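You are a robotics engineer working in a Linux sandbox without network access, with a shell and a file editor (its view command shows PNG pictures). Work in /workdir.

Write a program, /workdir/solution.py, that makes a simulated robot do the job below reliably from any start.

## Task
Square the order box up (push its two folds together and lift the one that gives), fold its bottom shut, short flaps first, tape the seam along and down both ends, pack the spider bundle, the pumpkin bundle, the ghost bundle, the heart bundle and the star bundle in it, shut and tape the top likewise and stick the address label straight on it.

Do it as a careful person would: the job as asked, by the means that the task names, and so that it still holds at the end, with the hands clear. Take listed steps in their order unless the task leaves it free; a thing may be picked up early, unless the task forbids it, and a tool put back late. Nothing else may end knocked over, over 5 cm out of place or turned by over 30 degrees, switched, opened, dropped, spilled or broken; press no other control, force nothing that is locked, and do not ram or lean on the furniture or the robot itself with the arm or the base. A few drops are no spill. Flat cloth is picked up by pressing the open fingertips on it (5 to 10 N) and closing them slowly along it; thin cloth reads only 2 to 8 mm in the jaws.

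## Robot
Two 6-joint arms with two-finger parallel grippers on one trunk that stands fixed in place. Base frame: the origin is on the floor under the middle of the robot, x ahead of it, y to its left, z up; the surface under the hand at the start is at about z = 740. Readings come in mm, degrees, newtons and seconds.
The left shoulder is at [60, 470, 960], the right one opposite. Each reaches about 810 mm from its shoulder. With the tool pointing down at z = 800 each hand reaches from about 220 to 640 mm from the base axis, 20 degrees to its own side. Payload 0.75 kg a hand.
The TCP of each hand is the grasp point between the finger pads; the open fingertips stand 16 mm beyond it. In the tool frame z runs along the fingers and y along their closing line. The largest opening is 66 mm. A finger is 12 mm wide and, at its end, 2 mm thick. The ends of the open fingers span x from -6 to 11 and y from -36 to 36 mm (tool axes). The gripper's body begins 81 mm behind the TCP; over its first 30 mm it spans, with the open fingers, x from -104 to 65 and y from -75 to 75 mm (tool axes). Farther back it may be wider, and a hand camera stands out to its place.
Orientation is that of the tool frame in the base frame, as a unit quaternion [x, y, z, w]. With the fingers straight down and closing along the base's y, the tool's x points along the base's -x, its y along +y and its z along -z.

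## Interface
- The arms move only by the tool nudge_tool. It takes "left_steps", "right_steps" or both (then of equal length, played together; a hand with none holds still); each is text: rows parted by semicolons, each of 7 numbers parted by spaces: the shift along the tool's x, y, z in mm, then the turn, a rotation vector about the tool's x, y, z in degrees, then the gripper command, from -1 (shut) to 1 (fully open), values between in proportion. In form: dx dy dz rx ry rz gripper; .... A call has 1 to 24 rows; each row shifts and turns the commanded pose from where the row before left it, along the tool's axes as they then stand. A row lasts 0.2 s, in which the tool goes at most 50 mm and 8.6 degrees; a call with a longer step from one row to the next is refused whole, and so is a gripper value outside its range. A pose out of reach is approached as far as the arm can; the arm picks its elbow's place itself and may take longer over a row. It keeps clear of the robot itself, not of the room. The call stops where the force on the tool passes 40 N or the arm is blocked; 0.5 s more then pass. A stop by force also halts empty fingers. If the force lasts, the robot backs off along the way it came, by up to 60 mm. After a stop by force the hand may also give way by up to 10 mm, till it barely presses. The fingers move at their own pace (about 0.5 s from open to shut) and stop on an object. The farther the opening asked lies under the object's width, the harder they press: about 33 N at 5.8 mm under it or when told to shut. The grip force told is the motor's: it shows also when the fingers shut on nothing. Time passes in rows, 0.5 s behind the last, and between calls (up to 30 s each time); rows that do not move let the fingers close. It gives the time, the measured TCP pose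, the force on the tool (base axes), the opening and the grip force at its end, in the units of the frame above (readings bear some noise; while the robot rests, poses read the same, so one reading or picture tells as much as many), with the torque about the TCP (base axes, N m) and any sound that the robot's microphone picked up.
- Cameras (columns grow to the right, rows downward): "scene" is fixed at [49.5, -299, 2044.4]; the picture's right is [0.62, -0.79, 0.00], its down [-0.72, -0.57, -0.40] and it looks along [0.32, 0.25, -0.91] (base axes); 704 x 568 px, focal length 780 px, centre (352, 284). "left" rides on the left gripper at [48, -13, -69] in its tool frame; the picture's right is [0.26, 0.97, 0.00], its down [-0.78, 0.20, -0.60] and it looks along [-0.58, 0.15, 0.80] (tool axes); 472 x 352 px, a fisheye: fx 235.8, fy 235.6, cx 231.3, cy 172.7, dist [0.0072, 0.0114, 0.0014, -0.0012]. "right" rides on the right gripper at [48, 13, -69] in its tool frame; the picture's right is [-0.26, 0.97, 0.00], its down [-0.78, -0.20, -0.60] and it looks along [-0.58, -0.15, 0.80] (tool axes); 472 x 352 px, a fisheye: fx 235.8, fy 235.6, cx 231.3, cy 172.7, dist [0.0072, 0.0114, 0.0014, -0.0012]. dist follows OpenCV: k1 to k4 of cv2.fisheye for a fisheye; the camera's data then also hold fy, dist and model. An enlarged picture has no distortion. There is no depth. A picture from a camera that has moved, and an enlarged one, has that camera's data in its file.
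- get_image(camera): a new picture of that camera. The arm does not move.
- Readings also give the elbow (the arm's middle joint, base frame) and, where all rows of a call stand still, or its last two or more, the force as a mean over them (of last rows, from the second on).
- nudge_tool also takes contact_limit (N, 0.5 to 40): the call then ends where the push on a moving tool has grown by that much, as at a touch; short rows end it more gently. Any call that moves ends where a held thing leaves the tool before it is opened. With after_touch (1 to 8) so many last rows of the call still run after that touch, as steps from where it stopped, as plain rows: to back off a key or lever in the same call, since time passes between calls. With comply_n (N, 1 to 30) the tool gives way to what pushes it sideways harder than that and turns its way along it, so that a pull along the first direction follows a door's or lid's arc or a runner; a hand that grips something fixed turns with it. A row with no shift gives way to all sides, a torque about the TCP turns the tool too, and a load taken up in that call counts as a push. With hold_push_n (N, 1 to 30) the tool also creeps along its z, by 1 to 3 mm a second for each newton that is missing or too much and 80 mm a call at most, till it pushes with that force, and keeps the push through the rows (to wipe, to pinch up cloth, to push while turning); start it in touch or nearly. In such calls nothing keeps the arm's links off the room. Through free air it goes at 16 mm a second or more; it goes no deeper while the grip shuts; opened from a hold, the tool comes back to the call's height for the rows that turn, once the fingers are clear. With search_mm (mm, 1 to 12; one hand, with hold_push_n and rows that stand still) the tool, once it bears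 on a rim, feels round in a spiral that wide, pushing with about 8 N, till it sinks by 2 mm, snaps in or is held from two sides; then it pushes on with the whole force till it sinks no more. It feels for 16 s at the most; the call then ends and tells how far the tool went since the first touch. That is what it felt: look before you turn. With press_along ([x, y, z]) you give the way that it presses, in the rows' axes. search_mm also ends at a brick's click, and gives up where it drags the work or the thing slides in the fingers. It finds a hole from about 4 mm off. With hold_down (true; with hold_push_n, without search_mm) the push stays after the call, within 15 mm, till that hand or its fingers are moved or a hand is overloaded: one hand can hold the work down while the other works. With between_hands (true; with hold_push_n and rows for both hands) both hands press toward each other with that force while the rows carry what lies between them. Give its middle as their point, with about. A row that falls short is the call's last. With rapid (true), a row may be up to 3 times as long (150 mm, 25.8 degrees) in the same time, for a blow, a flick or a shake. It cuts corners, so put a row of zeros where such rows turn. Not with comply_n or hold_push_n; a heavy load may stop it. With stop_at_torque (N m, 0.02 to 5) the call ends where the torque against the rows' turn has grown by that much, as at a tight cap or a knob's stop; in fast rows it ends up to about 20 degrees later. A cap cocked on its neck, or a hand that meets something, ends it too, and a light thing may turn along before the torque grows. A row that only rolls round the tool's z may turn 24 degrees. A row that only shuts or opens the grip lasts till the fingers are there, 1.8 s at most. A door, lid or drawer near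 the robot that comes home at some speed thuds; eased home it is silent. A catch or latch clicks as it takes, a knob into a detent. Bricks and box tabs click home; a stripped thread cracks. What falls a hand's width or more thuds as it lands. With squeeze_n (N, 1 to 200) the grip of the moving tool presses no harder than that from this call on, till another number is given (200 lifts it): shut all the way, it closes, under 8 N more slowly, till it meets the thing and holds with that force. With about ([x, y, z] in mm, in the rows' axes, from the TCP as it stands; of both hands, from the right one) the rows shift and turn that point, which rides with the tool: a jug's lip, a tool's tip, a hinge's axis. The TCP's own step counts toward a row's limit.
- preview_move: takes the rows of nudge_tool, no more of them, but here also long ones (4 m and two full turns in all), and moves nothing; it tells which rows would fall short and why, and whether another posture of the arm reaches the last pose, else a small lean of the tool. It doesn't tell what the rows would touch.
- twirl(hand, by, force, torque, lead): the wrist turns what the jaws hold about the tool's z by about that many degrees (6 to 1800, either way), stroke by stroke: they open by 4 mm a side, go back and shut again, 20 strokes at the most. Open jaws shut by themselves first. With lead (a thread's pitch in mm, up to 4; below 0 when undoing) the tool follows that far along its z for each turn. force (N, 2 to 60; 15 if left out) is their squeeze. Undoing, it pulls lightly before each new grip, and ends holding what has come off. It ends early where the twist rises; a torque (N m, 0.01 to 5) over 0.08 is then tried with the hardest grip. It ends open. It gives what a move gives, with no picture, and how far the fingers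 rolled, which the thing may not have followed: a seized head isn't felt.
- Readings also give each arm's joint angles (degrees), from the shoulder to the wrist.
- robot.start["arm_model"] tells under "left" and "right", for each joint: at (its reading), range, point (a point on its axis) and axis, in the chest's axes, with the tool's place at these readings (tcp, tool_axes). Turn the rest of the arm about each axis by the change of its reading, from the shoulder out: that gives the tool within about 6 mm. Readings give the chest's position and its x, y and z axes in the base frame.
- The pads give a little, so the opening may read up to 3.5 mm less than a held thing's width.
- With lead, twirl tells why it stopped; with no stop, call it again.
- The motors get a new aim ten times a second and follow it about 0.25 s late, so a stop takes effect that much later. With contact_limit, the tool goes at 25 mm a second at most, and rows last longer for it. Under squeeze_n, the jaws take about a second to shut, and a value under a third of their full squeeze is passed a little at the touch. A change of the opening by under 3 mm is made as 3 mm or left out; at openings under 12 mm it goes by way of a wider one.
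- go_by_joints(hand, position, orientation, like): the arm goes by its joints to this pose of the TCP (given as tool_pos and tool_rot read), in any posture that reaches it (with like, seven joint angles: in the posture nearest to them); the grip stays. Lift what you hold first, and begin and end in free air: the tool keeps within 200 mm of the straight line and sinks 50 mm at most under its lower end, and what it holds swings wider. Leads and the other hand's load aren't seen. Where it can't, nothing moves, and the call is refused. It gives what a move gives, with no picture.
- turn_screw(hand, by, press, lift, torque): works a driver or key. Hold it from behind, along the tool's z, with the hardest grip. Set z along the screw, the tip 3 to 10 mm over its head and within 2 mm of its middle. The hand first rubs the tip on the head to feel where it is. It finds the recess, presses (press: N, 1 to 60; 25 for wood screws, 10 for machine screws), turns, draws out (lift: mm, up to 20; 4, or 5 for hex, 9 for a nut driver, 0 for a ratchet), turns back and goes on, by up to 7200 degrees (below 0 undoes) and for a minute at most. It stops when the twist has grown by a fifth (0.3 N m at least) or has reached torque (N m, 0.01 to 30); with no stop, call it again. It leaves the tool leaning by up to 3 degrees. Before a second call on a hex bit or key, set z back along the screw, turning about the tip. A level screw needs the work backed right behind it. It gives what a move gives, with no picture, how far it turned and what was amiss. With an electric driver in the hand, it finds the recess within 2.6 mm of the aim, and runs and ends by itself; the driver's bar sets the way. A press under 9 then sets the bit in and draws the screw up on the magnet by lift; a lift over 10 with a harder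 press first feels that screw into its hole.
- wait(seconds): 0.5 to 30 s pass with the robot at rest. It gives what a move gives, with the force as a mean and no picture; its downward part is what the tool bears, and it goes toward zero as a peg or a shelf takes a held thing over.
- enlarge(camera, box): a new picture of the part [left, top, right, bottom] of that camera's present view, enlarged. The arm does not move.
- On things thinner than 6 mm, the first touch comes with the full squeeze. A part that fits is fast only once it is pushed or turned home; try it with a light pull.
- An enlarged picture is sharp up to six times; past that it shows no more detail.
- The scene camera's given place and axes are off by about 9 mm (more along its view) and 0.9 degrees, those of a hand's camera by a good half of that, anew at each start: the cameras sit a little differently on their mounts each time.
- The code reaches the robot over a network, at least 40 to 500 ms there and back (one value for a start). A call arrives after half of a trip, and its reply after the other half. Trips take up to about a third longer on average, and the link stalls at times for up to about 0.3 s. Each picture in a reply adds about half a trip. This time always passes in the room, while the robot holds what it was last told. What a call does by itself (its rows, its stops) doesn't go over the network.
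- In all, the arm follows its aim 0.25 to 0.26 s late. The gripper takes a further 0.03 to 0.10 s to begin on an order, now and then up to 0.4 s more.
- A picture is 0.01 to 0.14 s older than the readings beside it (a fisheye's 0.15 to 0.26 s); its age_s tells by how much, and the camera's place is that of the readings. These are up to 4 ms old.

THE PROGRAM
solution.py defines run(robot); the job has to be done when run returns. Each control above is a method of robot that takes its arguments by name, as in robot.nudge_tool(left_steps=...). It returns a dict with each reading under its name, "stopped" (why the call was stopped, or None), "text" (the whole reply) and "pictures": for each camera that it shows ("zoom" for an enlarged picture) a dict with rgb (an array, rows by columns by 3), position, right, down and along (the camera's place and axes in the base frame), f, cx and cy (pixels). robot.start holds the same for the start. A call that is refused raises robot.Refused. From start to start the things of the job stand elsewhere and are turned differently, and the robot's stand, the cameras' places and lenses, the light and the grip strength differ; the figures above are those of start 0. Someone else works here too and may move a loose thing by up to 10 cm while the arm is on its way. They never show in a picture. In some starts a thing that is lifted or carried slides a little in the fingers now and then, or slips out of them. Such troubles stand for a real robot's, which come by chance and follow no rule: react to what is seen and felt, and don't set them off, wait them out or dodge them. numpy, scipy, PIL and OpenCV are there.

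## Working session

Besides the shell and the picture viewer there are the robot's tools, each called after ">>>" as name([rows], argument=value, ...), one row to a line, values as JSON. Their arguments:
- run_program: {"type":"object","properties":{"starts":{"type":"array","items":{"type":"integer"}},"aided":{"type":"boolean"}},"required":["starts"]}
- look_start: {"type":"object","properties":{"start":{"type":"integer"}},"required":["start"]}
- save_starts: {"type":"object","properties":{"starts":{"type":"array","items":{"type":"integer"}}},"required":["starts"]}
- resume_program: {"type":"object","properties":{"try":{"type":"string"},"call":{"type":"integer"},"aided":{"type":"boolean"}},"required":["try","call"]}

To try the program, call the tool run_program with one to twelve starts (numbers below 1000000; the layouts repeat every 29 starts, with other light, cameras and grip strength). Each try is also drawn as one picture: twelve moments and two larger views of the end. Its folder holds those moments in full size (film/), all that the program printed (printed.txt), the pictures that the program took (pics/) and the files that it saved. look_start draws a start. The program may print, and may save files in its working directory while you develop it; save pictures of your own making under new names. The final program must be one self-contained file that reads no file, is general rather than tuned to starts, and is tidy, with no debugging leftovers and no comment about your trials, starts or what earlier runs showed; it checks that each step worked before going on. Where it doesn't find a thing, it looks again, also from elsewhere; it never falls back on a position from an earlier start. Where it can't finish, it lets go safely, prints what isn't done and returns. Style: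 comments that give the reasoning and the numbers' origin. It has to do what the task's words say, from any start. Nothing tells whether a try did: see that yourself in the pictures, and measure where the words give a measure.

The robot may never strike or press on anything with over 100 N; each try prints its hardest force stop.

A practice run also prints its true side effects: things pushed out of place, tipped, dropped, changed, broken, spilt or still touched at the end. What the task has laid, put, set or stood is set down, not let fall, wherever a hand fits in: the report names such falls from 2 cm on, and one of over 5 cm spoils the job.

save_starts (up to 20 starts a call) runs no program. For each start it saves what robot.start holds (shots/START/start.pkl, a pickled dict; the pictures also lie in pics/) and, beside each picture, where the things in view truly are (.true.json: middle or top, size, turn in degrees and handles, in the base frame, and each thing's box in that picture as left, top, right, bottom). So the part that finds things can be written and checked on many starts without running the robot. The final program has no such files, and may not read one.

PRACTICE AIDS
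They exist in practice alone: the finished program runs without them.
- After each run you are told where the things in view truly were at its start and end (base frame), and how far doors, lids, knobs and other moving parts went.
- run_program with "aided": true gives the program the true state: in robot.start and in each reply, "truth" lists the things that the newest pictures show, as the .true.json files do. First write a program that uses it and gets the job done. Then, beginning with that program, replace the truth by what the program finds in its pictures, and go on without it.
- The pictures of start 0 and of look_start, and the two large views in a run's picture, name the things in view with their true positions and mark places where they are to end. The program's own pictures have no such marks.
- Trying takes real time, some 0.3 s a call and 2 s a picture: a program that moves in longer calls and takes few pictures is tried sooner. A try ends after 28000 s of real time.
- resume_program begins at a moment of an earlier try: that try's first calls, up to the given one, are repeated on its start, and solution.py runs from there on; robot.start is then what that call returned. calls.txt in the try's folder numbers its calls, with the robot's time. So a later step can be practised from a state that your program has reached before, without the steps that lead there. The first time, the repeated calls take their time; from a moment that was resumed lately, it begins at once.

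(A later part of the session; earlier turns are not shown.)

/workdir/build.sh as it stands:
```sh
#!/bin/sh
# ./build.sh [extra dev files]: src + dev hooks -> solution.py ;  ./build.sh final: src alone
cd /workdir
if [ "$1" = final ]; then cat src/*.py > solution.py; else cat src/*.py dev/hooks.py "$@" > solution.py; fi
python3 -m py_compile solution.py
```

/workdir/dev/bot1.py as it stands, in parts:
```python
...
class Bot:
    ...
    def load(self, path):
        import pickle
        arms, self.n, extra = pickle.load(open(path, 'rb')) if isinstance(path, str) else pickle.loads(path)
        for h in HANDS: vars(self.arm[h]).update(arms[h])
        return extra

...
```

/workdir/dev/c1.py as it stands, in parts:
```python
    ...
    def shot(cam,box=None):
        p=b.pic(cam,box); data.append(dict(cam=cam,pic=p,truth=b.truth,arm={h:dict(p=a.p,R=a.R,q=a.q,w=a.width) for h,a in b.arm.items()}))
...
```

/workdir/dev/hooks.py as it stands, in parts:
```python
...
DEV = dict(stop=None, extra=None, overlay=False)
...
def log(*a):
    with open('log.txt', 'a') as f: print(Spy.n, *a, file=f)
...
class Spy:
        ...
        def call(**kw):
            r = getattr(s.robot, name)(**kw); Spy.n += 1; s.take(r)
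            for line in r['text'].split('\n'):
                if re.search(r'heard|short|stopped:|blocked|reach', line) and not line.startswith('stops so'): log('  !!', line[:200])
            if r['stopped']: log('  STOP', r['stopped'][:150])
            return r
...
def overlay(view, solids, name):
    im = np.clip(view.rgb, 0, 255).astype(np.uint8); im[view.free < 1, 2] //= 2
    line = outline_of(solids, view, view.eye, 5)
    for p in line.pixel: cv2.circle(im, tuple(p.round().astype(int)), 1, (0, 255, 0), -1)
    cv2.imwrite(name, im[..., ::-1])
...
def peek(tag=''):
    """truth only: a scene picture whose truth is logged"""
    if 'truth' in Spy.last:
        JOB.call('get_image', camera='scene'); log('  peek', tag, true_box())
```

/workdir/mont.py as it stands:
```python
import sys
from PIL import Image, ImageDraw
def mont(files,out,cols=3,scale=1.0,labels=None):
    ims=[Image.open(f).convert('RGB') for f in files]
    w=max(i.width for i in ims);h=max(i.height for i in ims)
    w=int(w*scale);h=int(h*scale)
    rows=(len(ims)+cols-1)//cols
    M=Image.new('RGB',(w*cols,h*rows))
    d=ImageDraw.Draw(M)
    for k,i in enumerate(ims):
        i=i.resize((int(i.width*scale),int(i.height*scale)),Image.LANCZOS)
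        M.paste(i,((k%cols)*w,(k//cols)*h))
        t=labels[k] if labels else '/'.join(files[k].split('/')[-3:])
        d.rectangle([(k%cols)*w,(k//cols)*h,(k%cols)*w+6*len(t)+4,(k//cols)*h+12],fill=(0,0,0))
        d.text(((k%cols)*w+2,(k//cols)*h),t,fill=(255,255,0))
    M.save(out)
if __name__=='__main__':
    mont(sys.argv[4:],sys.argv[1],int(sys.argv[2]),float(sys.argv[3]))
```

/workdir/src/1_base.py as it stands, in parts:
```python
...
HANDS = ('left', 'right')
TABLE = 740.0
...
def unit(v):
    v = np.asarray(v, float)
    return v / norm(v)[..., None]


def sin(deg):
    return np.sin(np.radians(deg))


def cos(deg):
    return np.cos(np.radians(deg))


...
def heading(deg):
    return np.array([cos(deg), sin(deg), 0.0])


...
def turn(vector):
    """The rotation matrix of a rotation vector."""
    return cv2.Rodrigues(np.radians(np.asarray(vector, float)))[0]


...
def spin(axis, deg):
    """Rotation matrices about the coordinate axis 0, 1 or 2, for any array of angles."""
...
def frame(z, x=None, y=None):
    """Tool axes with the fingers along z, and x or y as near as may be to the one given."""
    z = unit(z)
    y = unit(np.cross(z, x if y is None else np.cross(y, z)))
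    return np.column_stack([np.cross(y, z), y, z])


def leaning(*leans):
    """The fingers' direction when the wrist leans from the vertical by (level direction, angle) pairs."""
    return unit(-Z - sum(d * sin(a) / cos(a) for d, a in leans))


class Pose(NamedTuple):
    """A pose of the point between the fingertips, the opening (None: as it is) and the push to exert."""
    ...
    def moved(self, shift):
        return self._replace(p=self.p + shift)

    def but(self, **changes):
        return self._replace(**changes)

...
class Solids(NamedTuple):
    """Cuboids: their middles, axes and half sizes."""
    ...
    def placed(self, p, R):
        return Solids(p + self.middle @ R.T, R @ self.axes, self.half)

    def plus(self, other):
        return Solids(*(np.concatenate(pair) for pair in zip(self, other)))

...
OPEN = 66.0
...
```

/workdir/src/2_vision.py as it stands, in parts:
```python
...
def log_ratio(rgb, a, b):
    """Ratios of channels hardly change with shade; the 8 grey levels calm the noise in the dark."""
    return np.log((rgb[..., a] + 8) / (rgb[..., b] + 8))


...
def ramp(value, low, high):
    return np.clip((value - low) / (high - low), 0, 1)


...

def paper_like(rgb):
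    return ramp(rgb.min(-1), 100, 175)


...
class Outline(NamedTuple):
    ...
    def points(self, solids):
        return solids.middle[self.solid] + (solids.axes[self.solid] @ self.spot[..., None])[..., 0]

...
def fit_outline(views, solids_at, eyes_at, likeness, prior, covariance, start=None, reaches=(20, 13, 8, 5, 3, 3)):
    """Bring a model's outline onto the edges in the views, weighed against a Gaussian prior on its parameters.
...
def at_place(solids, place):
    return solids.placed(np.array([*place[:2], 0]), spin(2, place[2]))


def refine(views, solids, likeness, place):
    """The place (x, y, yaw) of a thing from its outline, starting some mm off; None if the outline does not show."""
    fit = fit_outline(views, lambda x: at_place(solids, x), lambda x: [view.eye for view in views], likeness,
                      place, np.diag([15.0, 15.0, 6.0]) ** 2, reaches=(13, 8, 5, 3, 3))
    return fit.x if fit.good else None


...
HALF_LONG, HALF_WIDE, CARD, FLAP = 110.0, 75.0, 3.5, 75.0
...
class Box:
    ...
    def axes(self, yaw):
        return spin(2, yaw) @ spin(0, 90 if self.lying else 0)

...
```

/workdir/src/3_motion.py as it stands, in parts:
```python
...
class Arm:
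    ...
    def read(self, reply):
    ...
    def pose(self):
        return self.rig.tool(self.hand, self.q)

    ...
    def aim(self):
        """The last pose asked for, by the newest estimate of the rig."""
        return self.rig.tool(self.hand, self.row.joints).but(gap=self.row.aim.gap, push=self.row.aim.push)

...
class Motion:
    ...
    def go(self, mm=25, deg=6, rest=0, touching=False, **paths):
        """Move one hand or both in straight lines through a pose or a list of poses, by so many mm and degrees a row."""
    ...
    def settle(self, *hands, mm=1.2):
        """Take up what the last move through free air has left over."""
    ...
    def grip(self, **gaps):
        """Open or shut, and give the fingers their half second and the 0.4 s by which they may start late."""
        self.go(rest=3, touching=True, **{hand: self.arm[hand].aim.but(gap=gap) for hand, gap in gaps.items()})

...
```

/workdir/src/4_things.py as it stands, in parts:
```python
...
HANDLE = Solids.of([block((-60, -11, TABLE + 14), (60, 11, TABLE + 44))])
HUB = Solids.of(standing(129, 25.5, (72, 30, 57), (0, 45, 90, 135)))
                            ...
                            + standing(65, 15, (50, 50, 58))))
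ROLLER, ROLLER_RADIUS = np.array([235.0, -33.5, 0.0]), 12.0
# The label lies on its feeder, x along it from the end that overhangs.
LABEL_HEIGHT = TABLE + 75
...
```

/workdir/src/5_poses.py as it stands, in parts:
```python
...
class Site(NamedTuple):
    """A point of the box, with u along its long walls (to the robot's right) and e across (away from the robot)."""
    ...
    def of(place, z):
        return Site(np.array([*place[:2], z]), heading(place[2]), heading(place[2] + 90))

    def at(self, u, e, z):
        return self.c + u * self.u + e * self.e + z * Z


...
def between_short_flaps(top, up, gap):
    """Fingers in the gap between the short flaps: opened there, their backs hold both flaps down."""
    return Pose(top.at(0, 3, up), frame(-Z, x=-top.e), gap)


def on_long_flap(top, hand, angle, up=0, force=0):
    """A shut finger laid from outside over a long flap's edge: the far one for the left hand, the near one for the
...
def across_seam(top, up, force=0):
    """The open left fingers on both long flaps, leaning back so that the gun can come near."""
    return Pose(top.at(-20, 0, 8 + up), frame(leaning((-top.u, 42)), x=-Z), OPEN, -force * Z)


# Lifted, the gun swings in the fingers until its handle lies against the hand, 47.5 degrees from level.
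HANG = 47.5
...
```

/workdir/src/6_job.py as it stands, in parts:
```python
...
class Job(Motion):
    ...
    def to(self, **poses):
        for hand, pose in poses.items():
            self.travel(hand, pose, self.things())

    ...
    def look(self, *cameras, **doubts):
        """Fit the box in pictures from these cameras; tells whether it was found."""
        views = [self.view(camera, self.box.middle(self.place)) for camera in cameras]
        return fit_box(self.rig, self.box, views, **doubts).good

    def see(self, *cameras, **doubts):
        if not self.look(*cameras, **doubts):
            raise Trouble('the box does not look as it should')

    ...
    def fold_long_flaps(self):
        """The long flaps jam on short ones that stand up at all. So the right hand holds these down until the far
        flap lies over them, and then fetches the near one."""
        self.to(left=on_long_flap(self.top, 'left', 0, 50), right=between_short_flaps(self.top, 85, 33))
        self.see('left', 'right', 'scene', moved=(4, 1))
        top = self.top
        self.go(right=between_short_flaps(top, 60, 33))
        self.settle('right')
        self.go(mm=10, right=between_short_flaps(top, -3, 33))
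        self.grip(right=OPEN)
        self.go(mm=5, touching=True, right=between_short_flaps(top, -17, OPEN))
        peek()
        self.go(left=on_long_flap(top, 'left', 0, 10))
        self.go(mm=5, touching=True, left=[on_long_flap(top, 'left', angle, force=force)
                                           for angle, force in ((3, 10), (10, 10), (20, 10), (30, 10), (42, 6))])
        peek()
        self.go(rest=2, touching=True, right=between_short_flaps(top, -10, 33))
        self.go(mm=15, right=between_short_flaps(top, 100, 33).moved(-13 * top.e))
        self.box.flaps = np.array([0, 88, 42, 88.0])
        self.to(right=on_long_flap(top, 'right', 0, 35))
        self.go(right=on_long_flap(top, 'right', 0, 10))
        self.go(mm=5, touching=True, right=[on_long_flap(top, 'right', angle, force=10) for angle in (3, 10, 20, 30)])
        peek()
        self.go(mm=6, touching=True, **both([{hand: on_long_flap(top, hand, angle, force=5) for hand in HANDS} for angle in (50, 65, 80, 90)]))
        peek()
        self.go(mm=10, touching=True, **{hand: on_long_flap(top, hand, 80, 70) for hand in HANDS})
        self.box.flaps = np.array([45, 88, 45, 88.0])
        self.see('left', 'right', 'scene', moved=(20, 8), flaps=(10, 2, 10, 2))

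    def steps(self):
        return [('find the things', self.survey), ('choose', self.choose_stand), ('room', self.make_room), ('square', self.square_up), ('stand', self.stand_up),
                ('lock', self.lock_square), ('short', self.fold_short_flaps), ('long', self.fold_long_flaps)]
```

```bash
cd /workdir && python3 - <<'E'
s=open('src/6_job.py').read()
s=s.replace("""        self.go(mm=10, right=between_short_flaps(top, -3, 33))
        self.grip(right=OPEN)
        self.go(mm=5, touching=True, right=between_short_flaps(top, -17, OPEN))
""","""        self.go(mm=10, right=between_short_flaps(top, 1, 33))
        self.grip(right=60)
        self.go(mm=5, touching=True, right=between_short_flaps(top, -15, 60))
""")
s=s.replace("""        self.go(rest=2, touching=True, right=between_short_flaps(top, -10, 33))
""","""        self.grip(right=33)
""")
open('src/6_job.py','w').write(s)
E
ls runs/035_start2/pics runs/038_start2/pics runs/036_start2/pics | grep -v json | tr '\n' ' '; cat dev/tb.py | tail -n 32 | cut -c1-240; cut -c1-220 runs/038_start2/printed.txt | head -70
```

```text
runs/035_start2/pics: 202_scene.png 209_scene.png 212_scene.png 226_scene.png 231_scene.png 232_left.png 234_scene.png 236_scene.png 238_scene.png 240_scene.png 241_left.png 243_scene.png 244_left.png 245_zoom.png  runs/036_start2/pics: 239_scene.png 241_scene.png 243_scene.png 245_scene.png 247_scene.png 248_left.png 250_scene.png 251_left.png 253_scene.png 255_scene.png 256_left.png 258_scene.png 260_scene.png 261_left.png 263_scene.png 264_left.png 266_scene.png 267_left.png 268_zoom.png  runs/038_start2/pics: 251_scene.png 256_scene.png 258_scene.png 260_scene.png 262_scene.png 264_scene.png 266_scene.png 267_left.png 269_scene.png 271_scene.png 273_scene.png 275_scene.png 277_scene.png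 278_left.png 280_scene.png 282_scene.png 283_left.png 285_scene.png 287_scene.png 288_left.png 290_scene.png 291_zoom.png 292_left.png     out={}
    for h,s in (('left',-1),('right',1)):
        down=rot(u,phi)@-Z
        z=-s*u*math.cos(math.radians(beta))+down*math.sin(math.radians(beta))
        R=frame(z,x=down)
        out[h]=tip(c+s*u*(113.5+4+gap),R,grip,F=-s*u*F)
    return out
def both(poses):
    return {h:[p[h] for p in poses] for h in HANDS}
def tilted(t,a,s=Z,r=0):
    return unit(t*math.tan(math.radians(a))+s*math.tan(math.radians(r))-Z)
def top(b):
    c,R=look(b); u=unit(R[:,0]*[1,1,0]); c=c+42.5*Z
    return c,u,np.cross(Z,u)
def roller(b):
    t=b.truth['red tape gun']; c,h=np.array(t['centre'],float),np.array(t['handles'][0],float)
    d=unit(c-h); gy=unit(-b.R.R[:,1]); gz=unit(np.cross(d,gy)); gx=rot(gz,-10.3)@d
    return c+141.5*gx-50.5*np.cross(gz,gx)
def tapes(b):
    for n,x in b.truth.items():
        if 'tape' in n and n!='red tape gun': print('   ',x)
class Taper:
    def __init__(s,b,off):
        s.b=b; s.off=np.array(off,float); s.c,s.u,s.e=top(b); POINT['right']=np.array([159,27,145.])
    def at(s,uu,z,F=(0,0),al=8,ee=0,step=6,see=True):
        b=s.b; P=s.c+uu*s.u+ee*s.e+(5.3+z)*Z
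        b.move(right=gunpose(P+s.off,-s.u,al,F=F[0]*s.u+F[1]*Z),step=step,free=False)
        if see:
            import io,contextlib
            with contextlib.redirect_stdout(io.StringIO()): c,u,e=top(b)
            r=roller(b)-c-5.3*Z
            print(b.n,'aim',uu,ee,z,F,al,'roller %.0f %.0f %.0f'%(r@u,r@e,r[2]),'box',(c-s.c)@np.array([s.u,s.e,Z]).T,'yaw %.1f'%math.degrees(math.atan2(u[1],u[0])),'F',b.R.force@np.array([s.u,s.e,Z]).T,'w',b.R.width)
    box c [371.  -99.  860.5] yaw -49.6 w [   0.    0. -100.] res 2.5 bb=90 b=91 fb=90 lb=90 l=89 rb=90 r=89
207 aim 50 0 12 (0, -5) 8 roller 63 -0 12 box [-0.3 -2.7  0.4] yaw -49.4 F [ 1.8 -3.8  5.5] w 21.8
STATE 207
   !! heard: rip
209 aim 20 0 12 (0, -5) 8 roller 30 -5 12 box [ 0.  -3.   0.2] yaw -49.7 F [ 2.4 -3.2  4.6] w 21.6
   !! heard: rip
211 aim -10 0 12 (0, -5) 8 roller -0 -2 12 box [ 0.  -3.   0.2] yaw -49.7 F [ 2.4 -2.4  4.6] w 21.6
   !! heard: rip
213 aim -40 0 12 (0, -5) 8 roller -28 -2 12 box [ 0.  -3.   0.2] yaw -49.7 F [ 2.8 -3.6  4.9] w 21.6
   !! heard: rip
215 aim -70 0 12 (0, -5) 8 roller -57 -3 12 box [ 0.  -3.   0.2] yaw -49.7 F [ 2.7 -1.9  5.8] w 21.6
   !! heard: rip
217 aim -100 0 12 (0, -5) 8 roller -86 -1 12 box [ 0.  -3.   0.2] yaw -49.7 F [ 4.1 -3.8  5.4] w 21.6
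STATE 218
   !! heard: rip
220 aim -115 0 13 (0, -2) 25 roller -97 -3 10 box [-1.  -3.4  2. ] yaw -49.9 F [ 5.3 -4.1  1.6] w 21.8
222 aim -128 0 8 (0, 0) 28 roller -104 1 6 box [-6.5 -3.3  6.5] yaw -49.8 F [ 6.7 -4.2  2.3] w 21.8
224 aim -128 0 -10 (0, 0) 28 roller -94 0 12 box [ 0.1 -3.3  1. ] yaw -49.8 F [-6.   4.1 12.9] w 23.2
   !! heard: rip
226 aim -126 0 -30 (0, 0) 28 roller -70 4 12 box [ 0.3 -6.1  1. ] yaw -49.8 F [-6.1  5.7 15.5] w 25.2
228 aim -124 0 -55 (0, 0) 28 roller -38 -18 10 box [ 0.3 -6.3  1. ] yaw -50.0 F [-5.3  4.6 16. ] w 31.2
231 aim -150 0 -55 (0, 0) 28 roller -42 -23 10 box [-0.3 -6.8  1. ] yaw -49.8 F [18.2 -8.8  8. ] w 32.6
233 aim -180 0 -45 (0, 0) 28 roller -70 -40 9 box [-0.3 -6.8  1.2] yaw -49.8 F [ 33.4 -15.    3.3] w 27.8
   !! heard: snap
236 aim -180 0 0 (0, 0) 20 roller -109 -113 -16 box [-30.5 -26.7   1. ] yaw -67.3 F [  5.5   0.1 -12.2] w 19.0
238 aim -180 0 40 (0, 0) 20 roller -118 -115 35 box [-27.1 -10.3   1. ] yaw -73.8 F [ 7.9 -5.8 -9. ] w 19.0
    box c [345.6 -85.  861.5] yaw -73.8 w [   0.2   -0.  -100. ] res 3.6 bb=90 fb=90 ft=1 lb=90 lt=0 l=89
```

```bash
cd /workdir && python3 mont.py v/a.png 3 0.9 runs/035_start2/pics/232_left.png runs/035_start2/pics/241_left.png runs/035_start2/pics/244_left.png runs/038_start2/pics/267_left.png runs/038_start2/pics/292_left.png runs/038_start2/pics/291_zoom.png; ls runs/014_start2/pics | grep -v json | tr '\n' ' '
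```

```text
000_left.png 000_right.png 000_scene.png 002_right.png 007_right.png 009_right.png 012_right.png 015_right.png 017_right.png 024_right.png 025_scene.png 027_left.png 
```

View /workdir/v/a.png

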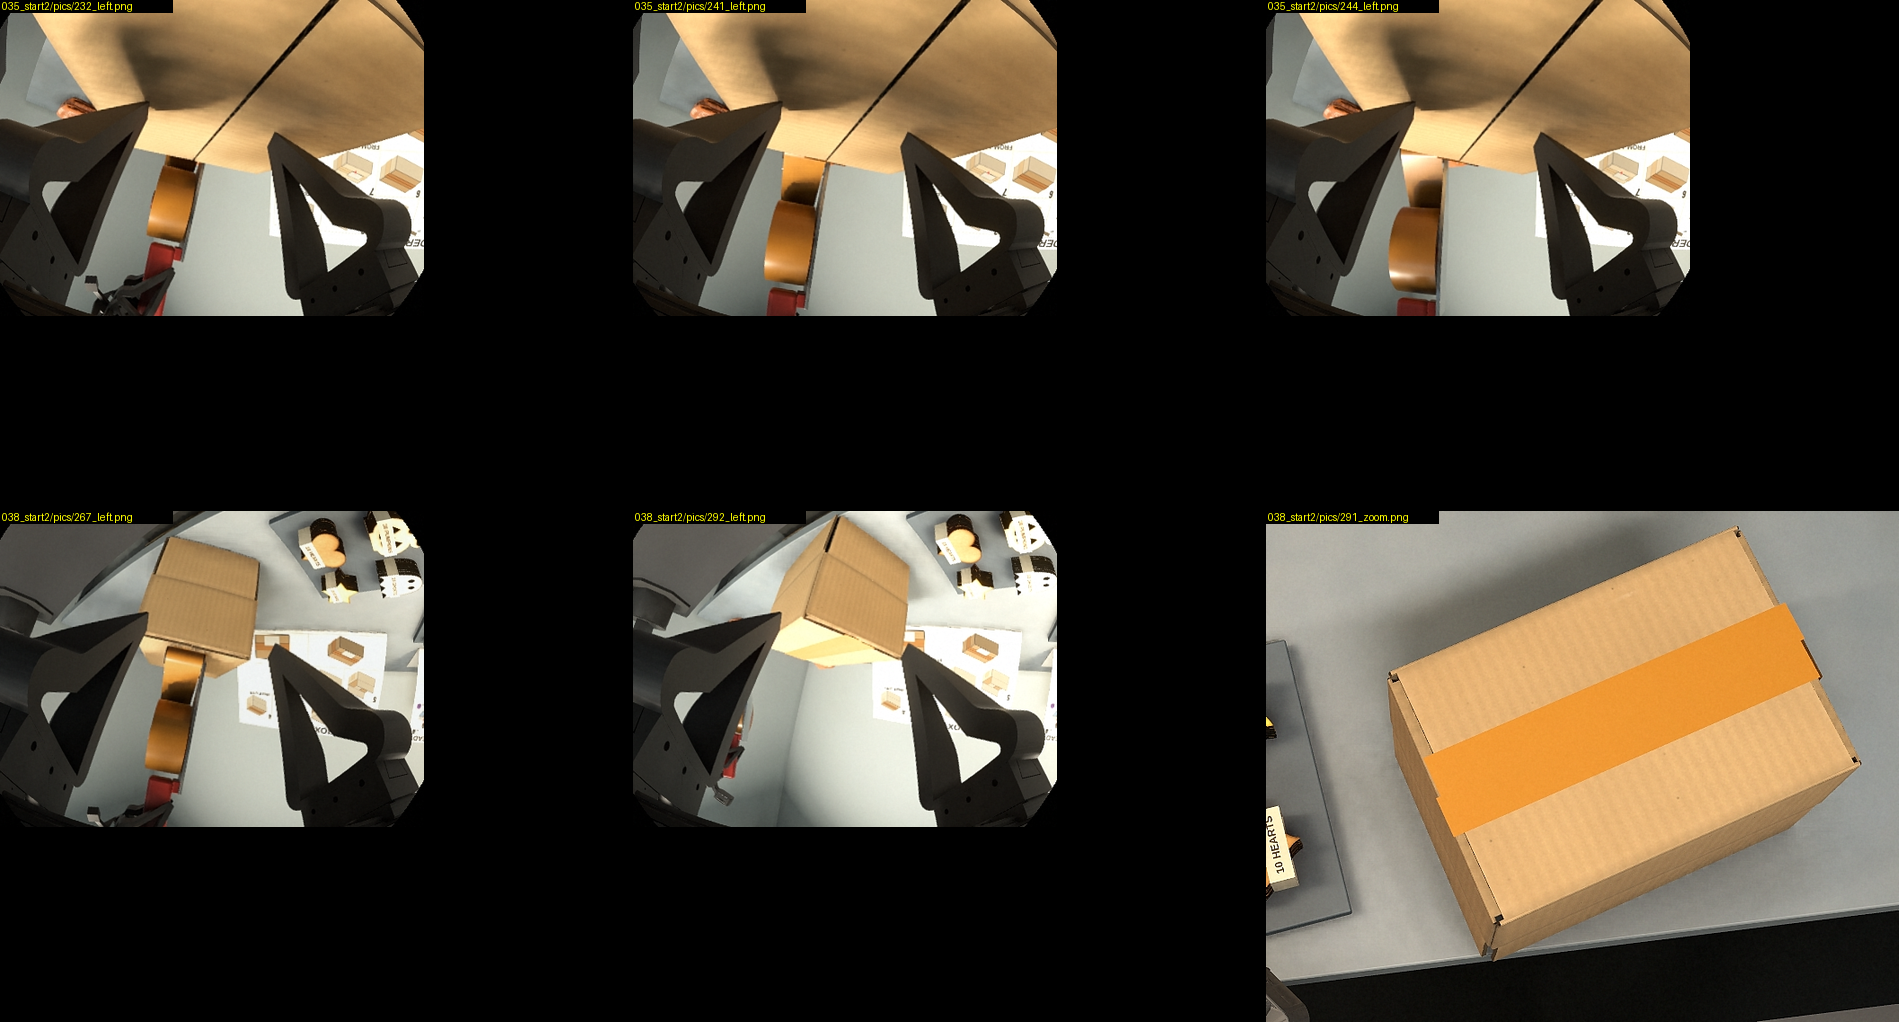

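```bash
cd /workdir && python3 mont.py v/a.png 3 1 runs/014_start2/pics/009_right.png runs/014_start2/pics/024_right.png runs/014_start2/pics/027_left.png; python3 -c "
import json
for f in ['runs/014_start2/pics/009_right.json']: print(json.load(open(f)))
T=json.load(open('shots/0/pics/000_scene.true.json'))
for t in T['things']:
    if 'gun' in t['name'] or 'label' in t['name']: print(t)
print([k for k in T])
"
```

```text
{'position': [430.4, -504.9, 829.7], 'right': [-0.0792, -0.9969, -0.0004], 'down': [-0.802, 0.0634, 0.5939], 'along': [-0.5921, 0.0473, -0.8045], 'f': 235.8, 'cx': 231.3, 'cy': 172.7, 'fy': 235.6, 'dist': [0.0072, 0.0114, 0.0014, -0.0012], 'model': 'fisheye', 'age_s': 0.211}
{'name': 'address label', 'centre': [652.0, -268.0, 815.0], 'size': [62.0, 100.0, 0.0], 'yaw': -90.0, 'tilt': 0, 'foot_top_z': [814.0, 816.0], 'box': [523, 284, 585, 349]}
['time_s', 'things']
```

View /workdir/v/a.png

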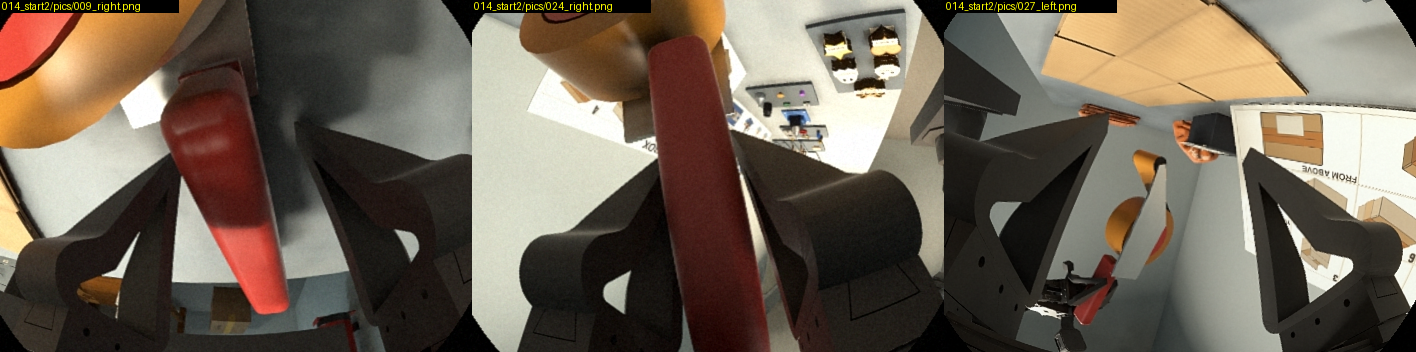

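```bash
cd /workdir && python3 - <<'E'
s=open('src/2_vision.py').read()
s=s.replace('''def paper_like(rgb):''','''def tape_like(rgb):
    """ln(green/blue) is about 0.4 for card and over 1 for the orange tape."""
    return ramp(log_ratio(rgb, 1, 2), 0.4, 0.9)


def paper_like(rgb):''')
open('src/2_vision.py','w').write(s)

s=open('src/4_things.py').read()
s=s.replace('''ROLLER, ROLLER_RADIUS = np.array([235.0, -33.5, 0.0]), 12.0
''','''GUN_MIDDLE = 29.0       # the height of the handle's middle and of the tape's
# From the handle's middle: the roller, the orange parts (roll, roller and the tape between them), and balls round all.
ROLLER, ROLLER_RADIUS = np.array([235.0, -33.5, 0.0]), 12.0
TAPE = Solids.of([([129, 25.5, 0], spin(2, deg), (53, 10.5, 24)) for deg in np.arange(0, 180, 22.5)]
                 + [(ROLLER, spin(2, deg), (11.5, 5, 24)) for deg in (0, 45, 90, 135)] + [([178, -36, 0], spin(2, -9), (56, 0.5, 24))])
GUN_BALLS = np.array([[-45, 0, 0, 20], [0, 0, 0, 20], [45, 0, 0, 24], [129, 25.5, 0, 61], [190, -10, 0, 45], [225, -25, 0, 38]], float)
''')
open('src/4_things.py','w').write(s)

s=open('src/5_poses.py').read()
s=s[:s.index("# Lifted, the gun swings")]+'''def beside_seam(top, up, force=0):
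    """The open left fingers on the far long flap, leaning away from the gun's way."""
    return Pose(top.at(15, 56, 6 + up), frame(leaning((top.e, 38), (-top.u, 15)), x=-top.e), OPEN, -force * Z)


def at_handle(gun, up=0):
    """Fingers at the gun's handle, as near to the heavy roll as they fit."""
    site = Site.of(gun, TABLE + 5)
    return Pose(site.at(32, 0, up), frame(-Z, x=site.u))


# Lifted, the gun swings in the fingers until its handle lies against the hand: its pose in the tool's axes.
HANG = 47.5
HANGING = Pose(np.array([0, -6, -44.0]), np.array([[cos(HANG), 0, sin(HANG)], [0, -1, 0], [sin(HANG), 0, -cos(HANG)]]).T)


def with_roller(top, grasp, u, z, lean=8, push=(0, 0)):
    """The pose that has the roller's axis at (u, z) from the middle of the shut flaps' surface. The handle stands up
    from it and leans by so much toward the left, which is the way that the gun goes."""
    gun = np.column_stack([top.u * sin(lean) - Z * cos(lean), top.u * cos(lean) + Z * sin(lean), -top.e])
    R = gun @ grasp.R.T
    return Pose(top.at(u, 0, 1.5 * CARD + z) - R @ (grasp.p + grasp.R @ ROLLER), R, 0, push[0] * top.u + push[1] * Z)
'''
open('src/5_poses.py','w').write(s)

s=open('src/6_job.py').read()
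s=s.replace("""        peek()
        self.go(mm=10, touching=True, **{hand: on_long_flap(top, hand, 80, 70) for hand in HANDS})
""","""        peek()
        self.call('wait', seconds=15)
        self.go(mm=10, touching=True, **{hand: on_long_flap(top, hand, 80, 70) for hand in HANDS})
""")
s=s[:s.index("    def steps(self):")]+'''    # ------------------------------------------------------------ taping

    def take_gun(self):
        arm = self.arm['right']
        self.to(right=at_handle(self.gun, 190).moved(-20 * heading(self.gun[2])).but(gap=54))
        self.go(right=arm.aim.but(R=arm.aim.R @ spin(1, 25)))
        view = self.view('right')
        self.gun = refine([view], HANDLE.plus(HUB), red_like, self.gun)
        shot(view, at_place(HANDLE.plus(HUB), self.gun)); log('gun', self.gun, true_thing('red tape gun'))
        self.go(right=[at_handle(self.gun, up) for up in (110, 55)])
        self.settle('right')
        self.go(mm=12, right=at_handle(self.gun))
        self.settle('right', mm=2)
        self.grip(right=0)
        self.go(mm=8, rest=3, touching=True, right=at_handle(self.gun, 110))
        self.go(mm=20, right=at_handle(self.gun, 320))
        self.hold_gun(HANGING)

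    def hold_gun(self, grasp):
        arm, self.grasp = self.arm['right'], grasp
        arm.contact = grasp.p + grasp.R @ ROLLER
        arm.load = np.column_stack([grasp.p + GUN_BALLS[:, :3] @ grasp.R.T, GUN_BALLS[:, 3]])

    def see_gun(self, mm, deg):
        """The left camera looks along the seam, so it tells how the gun sits in the fingers, to the side above all."""
        view, tool, grasp = self.view('left'), self.arm['right'].pose, self.grasp

        def changed(x):
            R = turn(x[3:]) @ grasp.R
            return Pose(grasp.p + x[:3] + (grasp.R - R) @ ROLLER / 2, R)

        def solids_at(x):
            return TAPE.placed(*changed(x)[:2]).placed(tool.p, tool.R)

        fit = fit_outline([view], solids_at, lambda x: [view.eye], tape_like, np.zeros(6), np.diag([mm, mm, mm, deg / 2, deg, deg / 2]) ** 2)
        shot(view, solids_at(fit.x)); log('gunfit', fit.good, fit.points, '%.2f' % fit.share, fit.x)
        if fit.good:
            self.hold_gun(changed(fit.x))
        log('roller', self.roller(), true_roller(self))
        return fit.good

    def roller(self):
        """Where the roller's axis is by the readings: (u, e, z) from the middle of the shut flaps' surface."""
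        arm, top = self.arm['right'], self.top
        return (arm.pose.p + arm.pose.R @ arm.contact - top.at(0, 0, 1.5 * CARD)) @ np.column_stack([top.u, top.e, Z])

    def hold_flaps(self):
        self.to(left=across_seam(self.top, 110))
        self.settle('left')
        self.see('left', 'scene', moved=(4, 1), flaps=(5, 1, 5, 1))
        top = self.top
        self.go(mm=8, touching=True, left=[across_seam(top, 60), across_seam(top, 0, 5), across_seam(top, 0, 20)])
        self.box.flaps = np.full(4, 90.0)
        self.see('left', 'scene', moved=(10, 4), flaps=1)

    def roll(self, *points, mm=6):
        top = self.top
        self.sounds = []
        self.go(mm=mm, deg=3, touching=True, right=[with_roller(top, self.grasp, *point) for point in points])
        log('roll', points[-1], self.roller(), true_roller(self), self.sounds)

    def tape_start(self):
        self.to(right=with_roller(self.top, self.grasp, 110, 70))
        self.go(right=with_roller(self.top, self.grasp, 100, 40))
        self.settle('right')
        self.see_gun(9, 4)
        self.go(right=with_roller(self.top, self.grasp, 100, 30))
        self.settle('right')
        self.see_gun(4, 2)
        self.go(right=[with_roller(self.top, self.grasp, u, z) for u, z in ((150, 30), (145, -60))])
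        self.settle('right')

    def tape_first(self):
        wall = HALF_LONG + CARD + ROLLER_RADIUS
        self.roll((wall, -60, 8, (-7, 0)))
        self.roll((wall, -58, 8, (-7, 3)), (wall, -8, 8, (-7, 4)))
        self.roll((wall, 2, 8, (-3, 4)), (wall - 3, 16, 8, (-2, 3)), (wall - 18, 17, 8, (-4, 0)))
        self.roll((wall - 22, 12, 8, (-4, -5)))
        self.see_gun(3, 1.5)
        self.roll((50, 12, 8, (-4, -5)))
        self.see_gun(3, 1.5)

    def tape_rest(self):
        wall = HALF_LONG + CARD + ROLLER_RADIUS
        top = self.top
        self.go(mm=10, touching=True, left=[across_seam(top, 0), across_seam(top, 45)])
        self.go(left=beside_seam(top, 40))
        self.go(mm=8, touching=True, left=[beside_seam(top, 0), beside_seam(top, 0, 20)])
        self.look('left', 'scene', moved=(6, 2), flaps=1)
        self.roll((-30, 12, 8, (-4, -5)))
        self.roll((-100, 12, 20, (-4, -5)))
        self.roll((-112, 13, 25, (-4, -2)), (-wall - 8, 14, 28, (-5, 0)))
        self.roll((-wall - 8, -8, 28, (-2, -4)))
        self.roll((-wall, -10, 28, (5, -4)))
        self.roll((-wall, -60, 28, (6, -4)))
        self.view('scene', top.c)
        self.roll((-wall - 30, -60, 28, (-4, -1)))
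        self.roll((-wall - 70, -60, 28, (-4, -1)))
        self.roll((-wall - 110, -50, 28, (-4, 0)))
        self.view('scene', top.c)

    def steps(self):
        return [('find the things', self.survey), ('choose', self.choose_stand), ('room', self.make_room), ('square', self.square_up), ('stand', self.stand_up),
                ('lock', self.lock_square), ('short', self.fold_short_flaps), ('long', self.fold_long_flaps),
                ('gun', self.take_gun), ('hold', self.hold_flaps), ('t0', self.tape_start), ('t1', self.tape_first), ('t2', self.tape_rest)]
'''
open('src/6_job.py','w').write(s)

s=open('dev/hooks.py').read()
s+='''def shot(view, solids):
    overlay(view, solids, 'fit_%03d_%s.jpg' % (Spy.n, view.camera[0]))
def true_thing(name):
    t = Spy.truth.get(name)
    return t and (t['centre'], t.get('handles'), t['yaw'], t['tilt'])
def true_roller(job):
    if 'truth' not in Spy.last: return ''
    JOB.call('get_image', camera='scene'); t = Spy.truth.get('red tape gun'); b = Spy.truth.get('order box')
    if not t or not b: return 'unseen'
    c, h = np.array(t['centre'], float), np.array(t['handles'][0], float)
    d = unit(c - h); gy = -job.arm['right'].pose.R[:, 1]; gz = unit(np.cross(d, gy)); gx = turn(-10.3 * gz) @ d
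    r = c + 141.5 * gx - 50.5 * np.cross(gz, gx)
    top = job.top; u = heading(b['yaw']); u = u * np.sign(u @ top.u); e = np.cross(Z, u); m = np.array(b['centre']); m = m + 76.75 * e * np.sign((top.c - m) @ e) + 48 * Z
    return 'true %s boxoff %s' % ((r - m) @ np.column_stack([u, e, Z]), (m - top.c - 5.25 * Z) @ np.column_stack([u, e, Z]))
'''
open('dev/hooks.py','w').write(s)
E
cat > dev/s.py <<'E'
DEV['stop']=10
E
./build.sh dev/s.py
```

```text
(no output)
```

>>> resume_program(try="047_start12", call=138, aided=true)

```text
start 12: the program ran to its end; ended at 365 s after 67 calls; force stops 0; side effects: order carton back bottom is still touched; order carton front bottom is still touched; tape gun is still touched; tape gun does not stay where it was left; picture: runs/048_start12/film.png
truly, at the start (base frame, mm): order box middle [480.0, -113.0, 742.0], turned -96.0 degrees; spider bundle middle [350.0, 157.0, 769.0], turned 104.0 degrees; order box inside top [440.0, -109.0, 818.0], turned -96.0 degrees; pumpkin bundle middle [450.0, 133.0, 769.0], turned 104.0 degrees; ghost bundle middle [428.0, 224.0, 769.0], turned 104.0 degrees; heart bundle middle [543.0, 155.0, 769.0], turned 104.0 degrees; star bundle middle [520.0, 246.0, 769.0], turned 104.0 degrees; address label middle [610.0, -295.0, 815.0], turned -96.0 degrees; order picking board middle [442.0, 179.0, 747.0], turned 104.0 degrees; order box left bottom flap middle [404.0, -70.0, 748.0], turned to 0.0 degrees (shut 90.0, open 0.0); order box front bottom flap middle [396.0, -105.0, 742.0], turned to 0.0 degrees (shut 90.0, open 0.0); order box left wall middle [483.0, -78.0, 748.0], turned to 2.0 degrees (shut 90.0, open 0.0); order box back bottom flap middle [381.0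, -254.0, 751.0], turned to 0.0 degrees (shut 90.0, open 0.0); order box right bottom flap middle [382.0, -289.0, 744.0], turned to -0.0 degrees (shut 90.0, open 0.0); order box back wall middle [465.0, -262.0, 751.0], turned to 178.0 degrees (shut 90.0, open 0.0); order box left top flap middle [563.0, -86.0, 748.0], turned to 0.0 degrees (shut 90.0, open 0.0)
truly, at the end (base frame, mm): order box middle [301.0, -143.0, 861.0], turned -45.0 degrees; spider bundle middle [350.0, 157.0, 769.0], turned 104.0 degrees; order box inside top [355.0, -88.0, 901.0], turned -45.0 degrees; pumpkin bundle middle [450.0, 133.0, 769.0], turned 104.0 degrees; ghost bundle middle [428.0, 224.0, 769.0], turned 104.0 degrees; heart bundle middle [543.0, 155.0, 769.0], turned 104.0 degrees; star bundle middle [520.0, 246.0, 769.0], turned 104.0 degrees; address label middle [610.0, -295.0, 815.0], turned -96.0 degrees; order box left bottom flap middle [303.0, -34.0, 903.0], turned to 90.0 degrees (shut 90.0, open 0.0); order box back bottom flap middle [381.0, -58.0, 907.0], turned to 90.3 degrees (shut 90.0, open 0.0); order box front bottom flap middle [328.0, -115.0, 907.0], turned to 90.3 degrees (shut 90.0, open 0.0); red tape gun middle [476.0, -202.0, 1004.0], turned -44.0 degrees; order box left wall middle [275.0, -8.0, 861.0], turned to 91.1 degrees (shut 90.0, open 0.0); order box back wall middle [407.0, -31.0, 861.0], turned to 88.9 degrees (shut 90.0, open 0.0); order box right bottom flap middle [406.0, -139.0, 903.0], turned to 90.0 degrees (shut 90.0, open 0.0); order box right wall middle [434.0, -166.0, 861.0], turned to 91.1 degrees (shut 90.0, open 0.0)
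truly, parts that move: order box left bottom flap turns from 90 (shut) to 0 (open) degrees: 0 at the start, -17.1 to 139.7 on the way, 90 at the end; order box front bottom flap turns from 90 (shut) to 0 (open) degrees: 0 at the start, 0 to 90.3 on the way, 90.3 at the end; order box left wall turns from 90 (shut) to 0 (open) degrees: 2 at the start, 2 to 92.4 on the way, 91.1 at the end; order box back bottom flap turns from 90 (shut) to 0 (open) degrees: 0 at the start, 0 to 90.3 on the way, 90.3 at the end; order box right bottom flap turns from 90 (shut) to 0 (open) degrees: -0 at the start, -0 to 138.2 on the way, 90 at the end; order box back wall turns from 90 (shut) to 0 (open) degrees: 178 at the start, 87.6 to 178 on the way, 88.9 at the end; order box left top flap turns from 90 (shut) to 0 (open) degrees: 0 at the start, 0 to 0 on the way, -0 at the end; order box right wall turns from 90 (shut) to 0 (open) degrees: 89.1 at the start, 88.1 to 92.4 on the way, 91.1 at the end
mismatch [ 0.  -0.1  0.3] 253.3
138 resumed /workdir/runs/047_start12/state_138_253.3.pkl
8@167 9@180 10@189 11@205
```

```bash
cd /workdir && cat > lg <<'E'
#!/bin/sh
# lg RUN [tail lines] [grep -v pattern]: compact log
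f=$(ls -d /workdir/runs/$1_* | head -1)/log.txt
sed -e 's/_run_code\///; s/| wall \[[^]]*\] //; s/ \(bt\|ft\|lt\|rt\|bb\|fb\|lb\|rb\)=-\?[01]\b//g; s/\[ */[/g; s/  */ /g' $f | grep -v "${3:-^$}" | tail -n ${2:-60} | cut -c1-${4:-210}
E
chmod +x lg; ./lg 048 62; cd runs/048_start12; python3 ../../mont.py ../../v/a.png 3 1 fit_17[0-5]_r.jpg fit_18[5-9]_l.jpg fit_19*_l.jpg fit_20*_l.jpg film/11*
```

```text
138 resumed /workdir/runs/047_start12/state_138_253.3.pkl
138 ===== 7 long
140 to/travel l [328 -3 1042] err [-1.7 -1.4 2.4] F [4 -4 -1] w 0 q [42 16 105 98 57 -32]
141 to/travel r [358 -92 992] err [0.8 1.3 3.6] F [-3 -4 -2] w 33 q [52 24 66 0 89 -1]
144 fit l+r+s ok 283 0.84 s5 [355.6 -95.7 -39.2] shear 89 [0. 81. 0. 77.] | true front [304. -155. 861.] yaw -39.0 tilt 90 b=91 lb=84 l=89 rb=84 r=89
145 fold_long_flaps r [356 -94 965] err [-1.2 -0.8 1.6] F [2 0 2] w 33 q [52 24 71 0 84 -1]
146 fold_long_flaps/settle r [357 -93 963] err [-0.3 0.3 -0.6] F [-1 -1 1] w 33 q [52 24 71 1 84 -1]
147 fold_long_flaps r [356 -94 905] err [-1.4 -0.7 0.2] F [0 0 2] w 33 q [52 26 79 1 74 -1]
148 fold_long_flaps/grip r [357 -94 902] err [-0.9 -1.1 -2. ] F [0 -1 1] w 60 q [52 27 79 1 73 -1]
149 fold_long_flaps r [358 -93 889] err [0.2 0.5 1. ] F [1 1 3] w 59 q [52 27 81 1 71 -1]
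150 peek front [305. -154. 861.] yaw -39.0 tilt 90 b=91 lb=94 l=89 rb=94 r=89
151 fold_long_flaps l [329 -2 1003] err [-0.9 -0.1 3.8] F [0 -2 1] w 0 q [42 20 108 103 58 -40]
152 fold_long_flaps l [297 -41 969] err [-0.6 -0.1 0.5] F [-4 2 7] w 0 q [49 23 107 105 49 -40]
153 peek front [305. -155. 861.] yaw -39.0 tilt 90 bb=42 b=91 lb=96 l=89 rb=95 r=89
154 fold_long_flaps/grip r [357 -95 885] err [-0.8 -1.4 -3.9] F [-3 -3 0] w 33 q [52 28 81 0 71 -1]
155 fold_long_flaps r [351 -103 1000] err [1.8 0.4 -3.7] F [0 0 -2] w 33 q [52 21 69 0 89 0]
156 to/travel r [333 -151 1028] err [-2.9 -0.2 3.7] F [4 1 0] w 0 q [27 -7 139 113 53 -48]
157 fold_long_flaps r [336 -151 1000] err [-0.2 0.5 -0.1] F [0 0 3] w 0 q [27 -2 140 117 56 -55]
158 fold_long_flaps r [362 -124 980] err [1.7 -2. 0.6] F [-3 0 15] w 0 q [30 6 135 122 54 -59]
159 peek front [313. -156. 861.] yaw -37.0 tilt 90 bb=41 b=91 fb=30 lb=85 l=89 rb=87 r=89
160 fold_long_flaps l [283 -38 909] err [-1.9 -0.8 1.1] F [0 -3 5] w 0 q [56 23 97 54 37 9] | r [378 -113 910] err [-0. 1.4 1.4] F [-2 3 6] w 0 q [37 10 118 64 30 -1]
161 peek front [302. -144. 861.] yaw -46.0 tilt 90 bb=84 b=88 fb=90 lb=90 l=92 rb=90 r=92
163 fold_long_flaps l [285 -48 987] err [-0.1 -0.5 -1.7] F [1 -1 -2] w 0 q [55 18 93 54 42 13] | r [381 -106 985] err [1. -0.3 -3.9] F [0 1 -2] w 0 q [36 3 114 61 35 6]
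166 fit l+r+s ok 162 0.91 s9 [354.4 -90.6 -45.5] shear 92 [45. 88. 44. 88.] | true front [299. -147. 861.] yaw -45.0 tilt 90 bb=49 b=89 fb=53 lb=88 l=91 rb=88 r=91
167 ===== 8 gun
169 to/travel r [387 -486 934] err [-2.5 -1.6 -0.6] F [0 1 1] w 54 q [-3 -2 114 0 68 173]
170 take_gun r [389 -484 937] err [-1.2 0.2 2. ] F [4 1 0] w 54 q [-4 -17 134 5 38 167]
171 gun [376.4 -490.9 5.1] ([466.0, -465.0, 769.0], [[374.0, -490.0, 769.0]], 5.0, 0)
172 take_gun r [407 -488 798] err [-1. 0.3 -1.8] F [1 -1 2] w 54 q [-3 16 121 1 43 170]
173 take_gun/settle r [410 -488 799] err [1.3 -0.1 -0.8] F [-2 0 -1] w 54 q [-3 16 120 0 43 169]
174 take_gun/settle r [407 -488 798] err [-1.4 -0.1 -1.7] F [4 0 -2] w 54 q [-3 16 120 0 43 171]
175 take_gun/settle r [407 -488 799] err [-1.4 0.3 -1.2] F [0 0 -3] w 54 q [-3 16 121 0 43 170]
176 take_gun r [409 -488 747] err [1.1 0.2 1.7] F [0 0 1] w 54 q [-3 24 121 1 34 170]
177 take_gun/settle r [409 -488 745] err [1. -0.2 0.2] F [0 1 1] w 54 q [-3 24 121 0 33 171]
178 take_gun/grip r [409 -488 745] err [0.5 -0.2 -0.3] F [2 -1 7] w 22 q [-3 24 121 0 33 171]
179 take_gun r [408 -488 852] err [-0.7 -0.2 -2.6] F [0 0 -7] w 22 q [-3 9 117 0 54 170]
180 take_gun r [408 -490 1061] err [-0.2 -1.7 -4.2] F [-1 1 -7] w 22 q [-3 -2 89 0 93 170]
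180 ===== 9 hold
181 to/travel l [341 -75 1021] err [0.9 1.5 -0.5] F [-2 6 -2] w 66 q [68 25 70 -21 49 31]
182 hold_flaps/settle l [341 -77 1022] err [0.5 -1.1 1. ] F [1 -2 2] w 66 q [68 25 70 -22 48 31]
183 hold_flaps/settle l [340 -76 1021] err [-0.1 -0. -0.4] F [1 0 0] w 66 q [68 25 70 -22 49 31]
185 fit l+s ok 88 0.91 s4 [354.7 -90.2 -45.5] shear 92 [53. 88. 49. 88.] | true front [299. -147. 861.] yaw -45.0 tilt 90 bb=49 bt=2 b=89 fb=53 lb=88 rb=88 r=91
186 hold_flaps l [343 -71 914] err [1.9 5. 2.5] F [8 -11 32] w 65 q [68 30 83 -32 33 44]
188 fit l+s ok 30 0.80 s0 [356. -88.4 -45.5] shear 92 [90. 90. 90. 90.] | true front [300. -145. 861.] yaw -45.0 tilt 90 bb=90 fb=90 lb=90 l=91 rb=90 r=91
189 ===== 10 t0
191 to/travel r [453 -144 1182] err [-0.5 1.4 -0.9] F [-4 -3 -9] w 22 q [41 3 71 -3 63 -8]
192 tape_start r [447 -136 1147] err [0.7 2. -5.8] F [5 4 -1] w 22 q [43 1 79 -5 56 -5]
193 tape_start/settle r [447 -138 1151] err [0.3 0.1 -1.8] F [4 4 -2] w 22 q [43 1 80 -5 56 -6]
194 tape_start/settle r [446 -137 1153] err [-0.8 0.8 0.4] F [-1 0 -6] w 22 q [43 1 79 -5 56 -5]
195 tape_start/settle r [447 -139 1158] err [0.2 -1. 4.7] F [-1 -2 -6] w 22 q [43 1 79 -5 57 -6]
196 gunfit False 0 0.00 [0. 0. 0. 0. 0. 0.]
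197 roller [102.2 0.3 44.6] true [92.2 6.8 52.7] boxoff [-0.3 -0.7 0.3]
198 tape_start r [448 -139 1140] err [1.8 -0.9 -3.4] F [5 4 -1] w 22 q [43 1 82 -6 54 -4]
199 tape_start/settle r [446 -137 1143] err [-0.6 1.1 -0.1] F [1 1 -7] w 22 q [43 0 82 -5 54 -5]
200 tape_start/settle r [446 -138 1145] err [-0.4 -0. 2.2] F [0 0 -7] w 22 q [43 0 81 -5 55 -6]
201 tape_start/settle r [446 -139 1141] err [-0.4 -0.2 -1.9] F [4 3 -1] w 22 q [43 0 82 -6 54 -4]
202 gunfit False 0 0.00 [0. 0. 0. 0. 0. 0.]
203 roller [99.6 -0.3 28.1] true [88.4 6.7 35.9] boxoff [-0.3 -0.7 0.3]
204 tape_start r [477 -172 1058] err [-0.9 -1.9 5.3] F [0 0 -2] w 22 q [36 1 98 1 37 -14]
205 tape_start/settle r [478 -170 1053] err [-0.4 0.3 -0.1] F [1 0 -2] w 22 q [36 1 98 1 36 -15]
```

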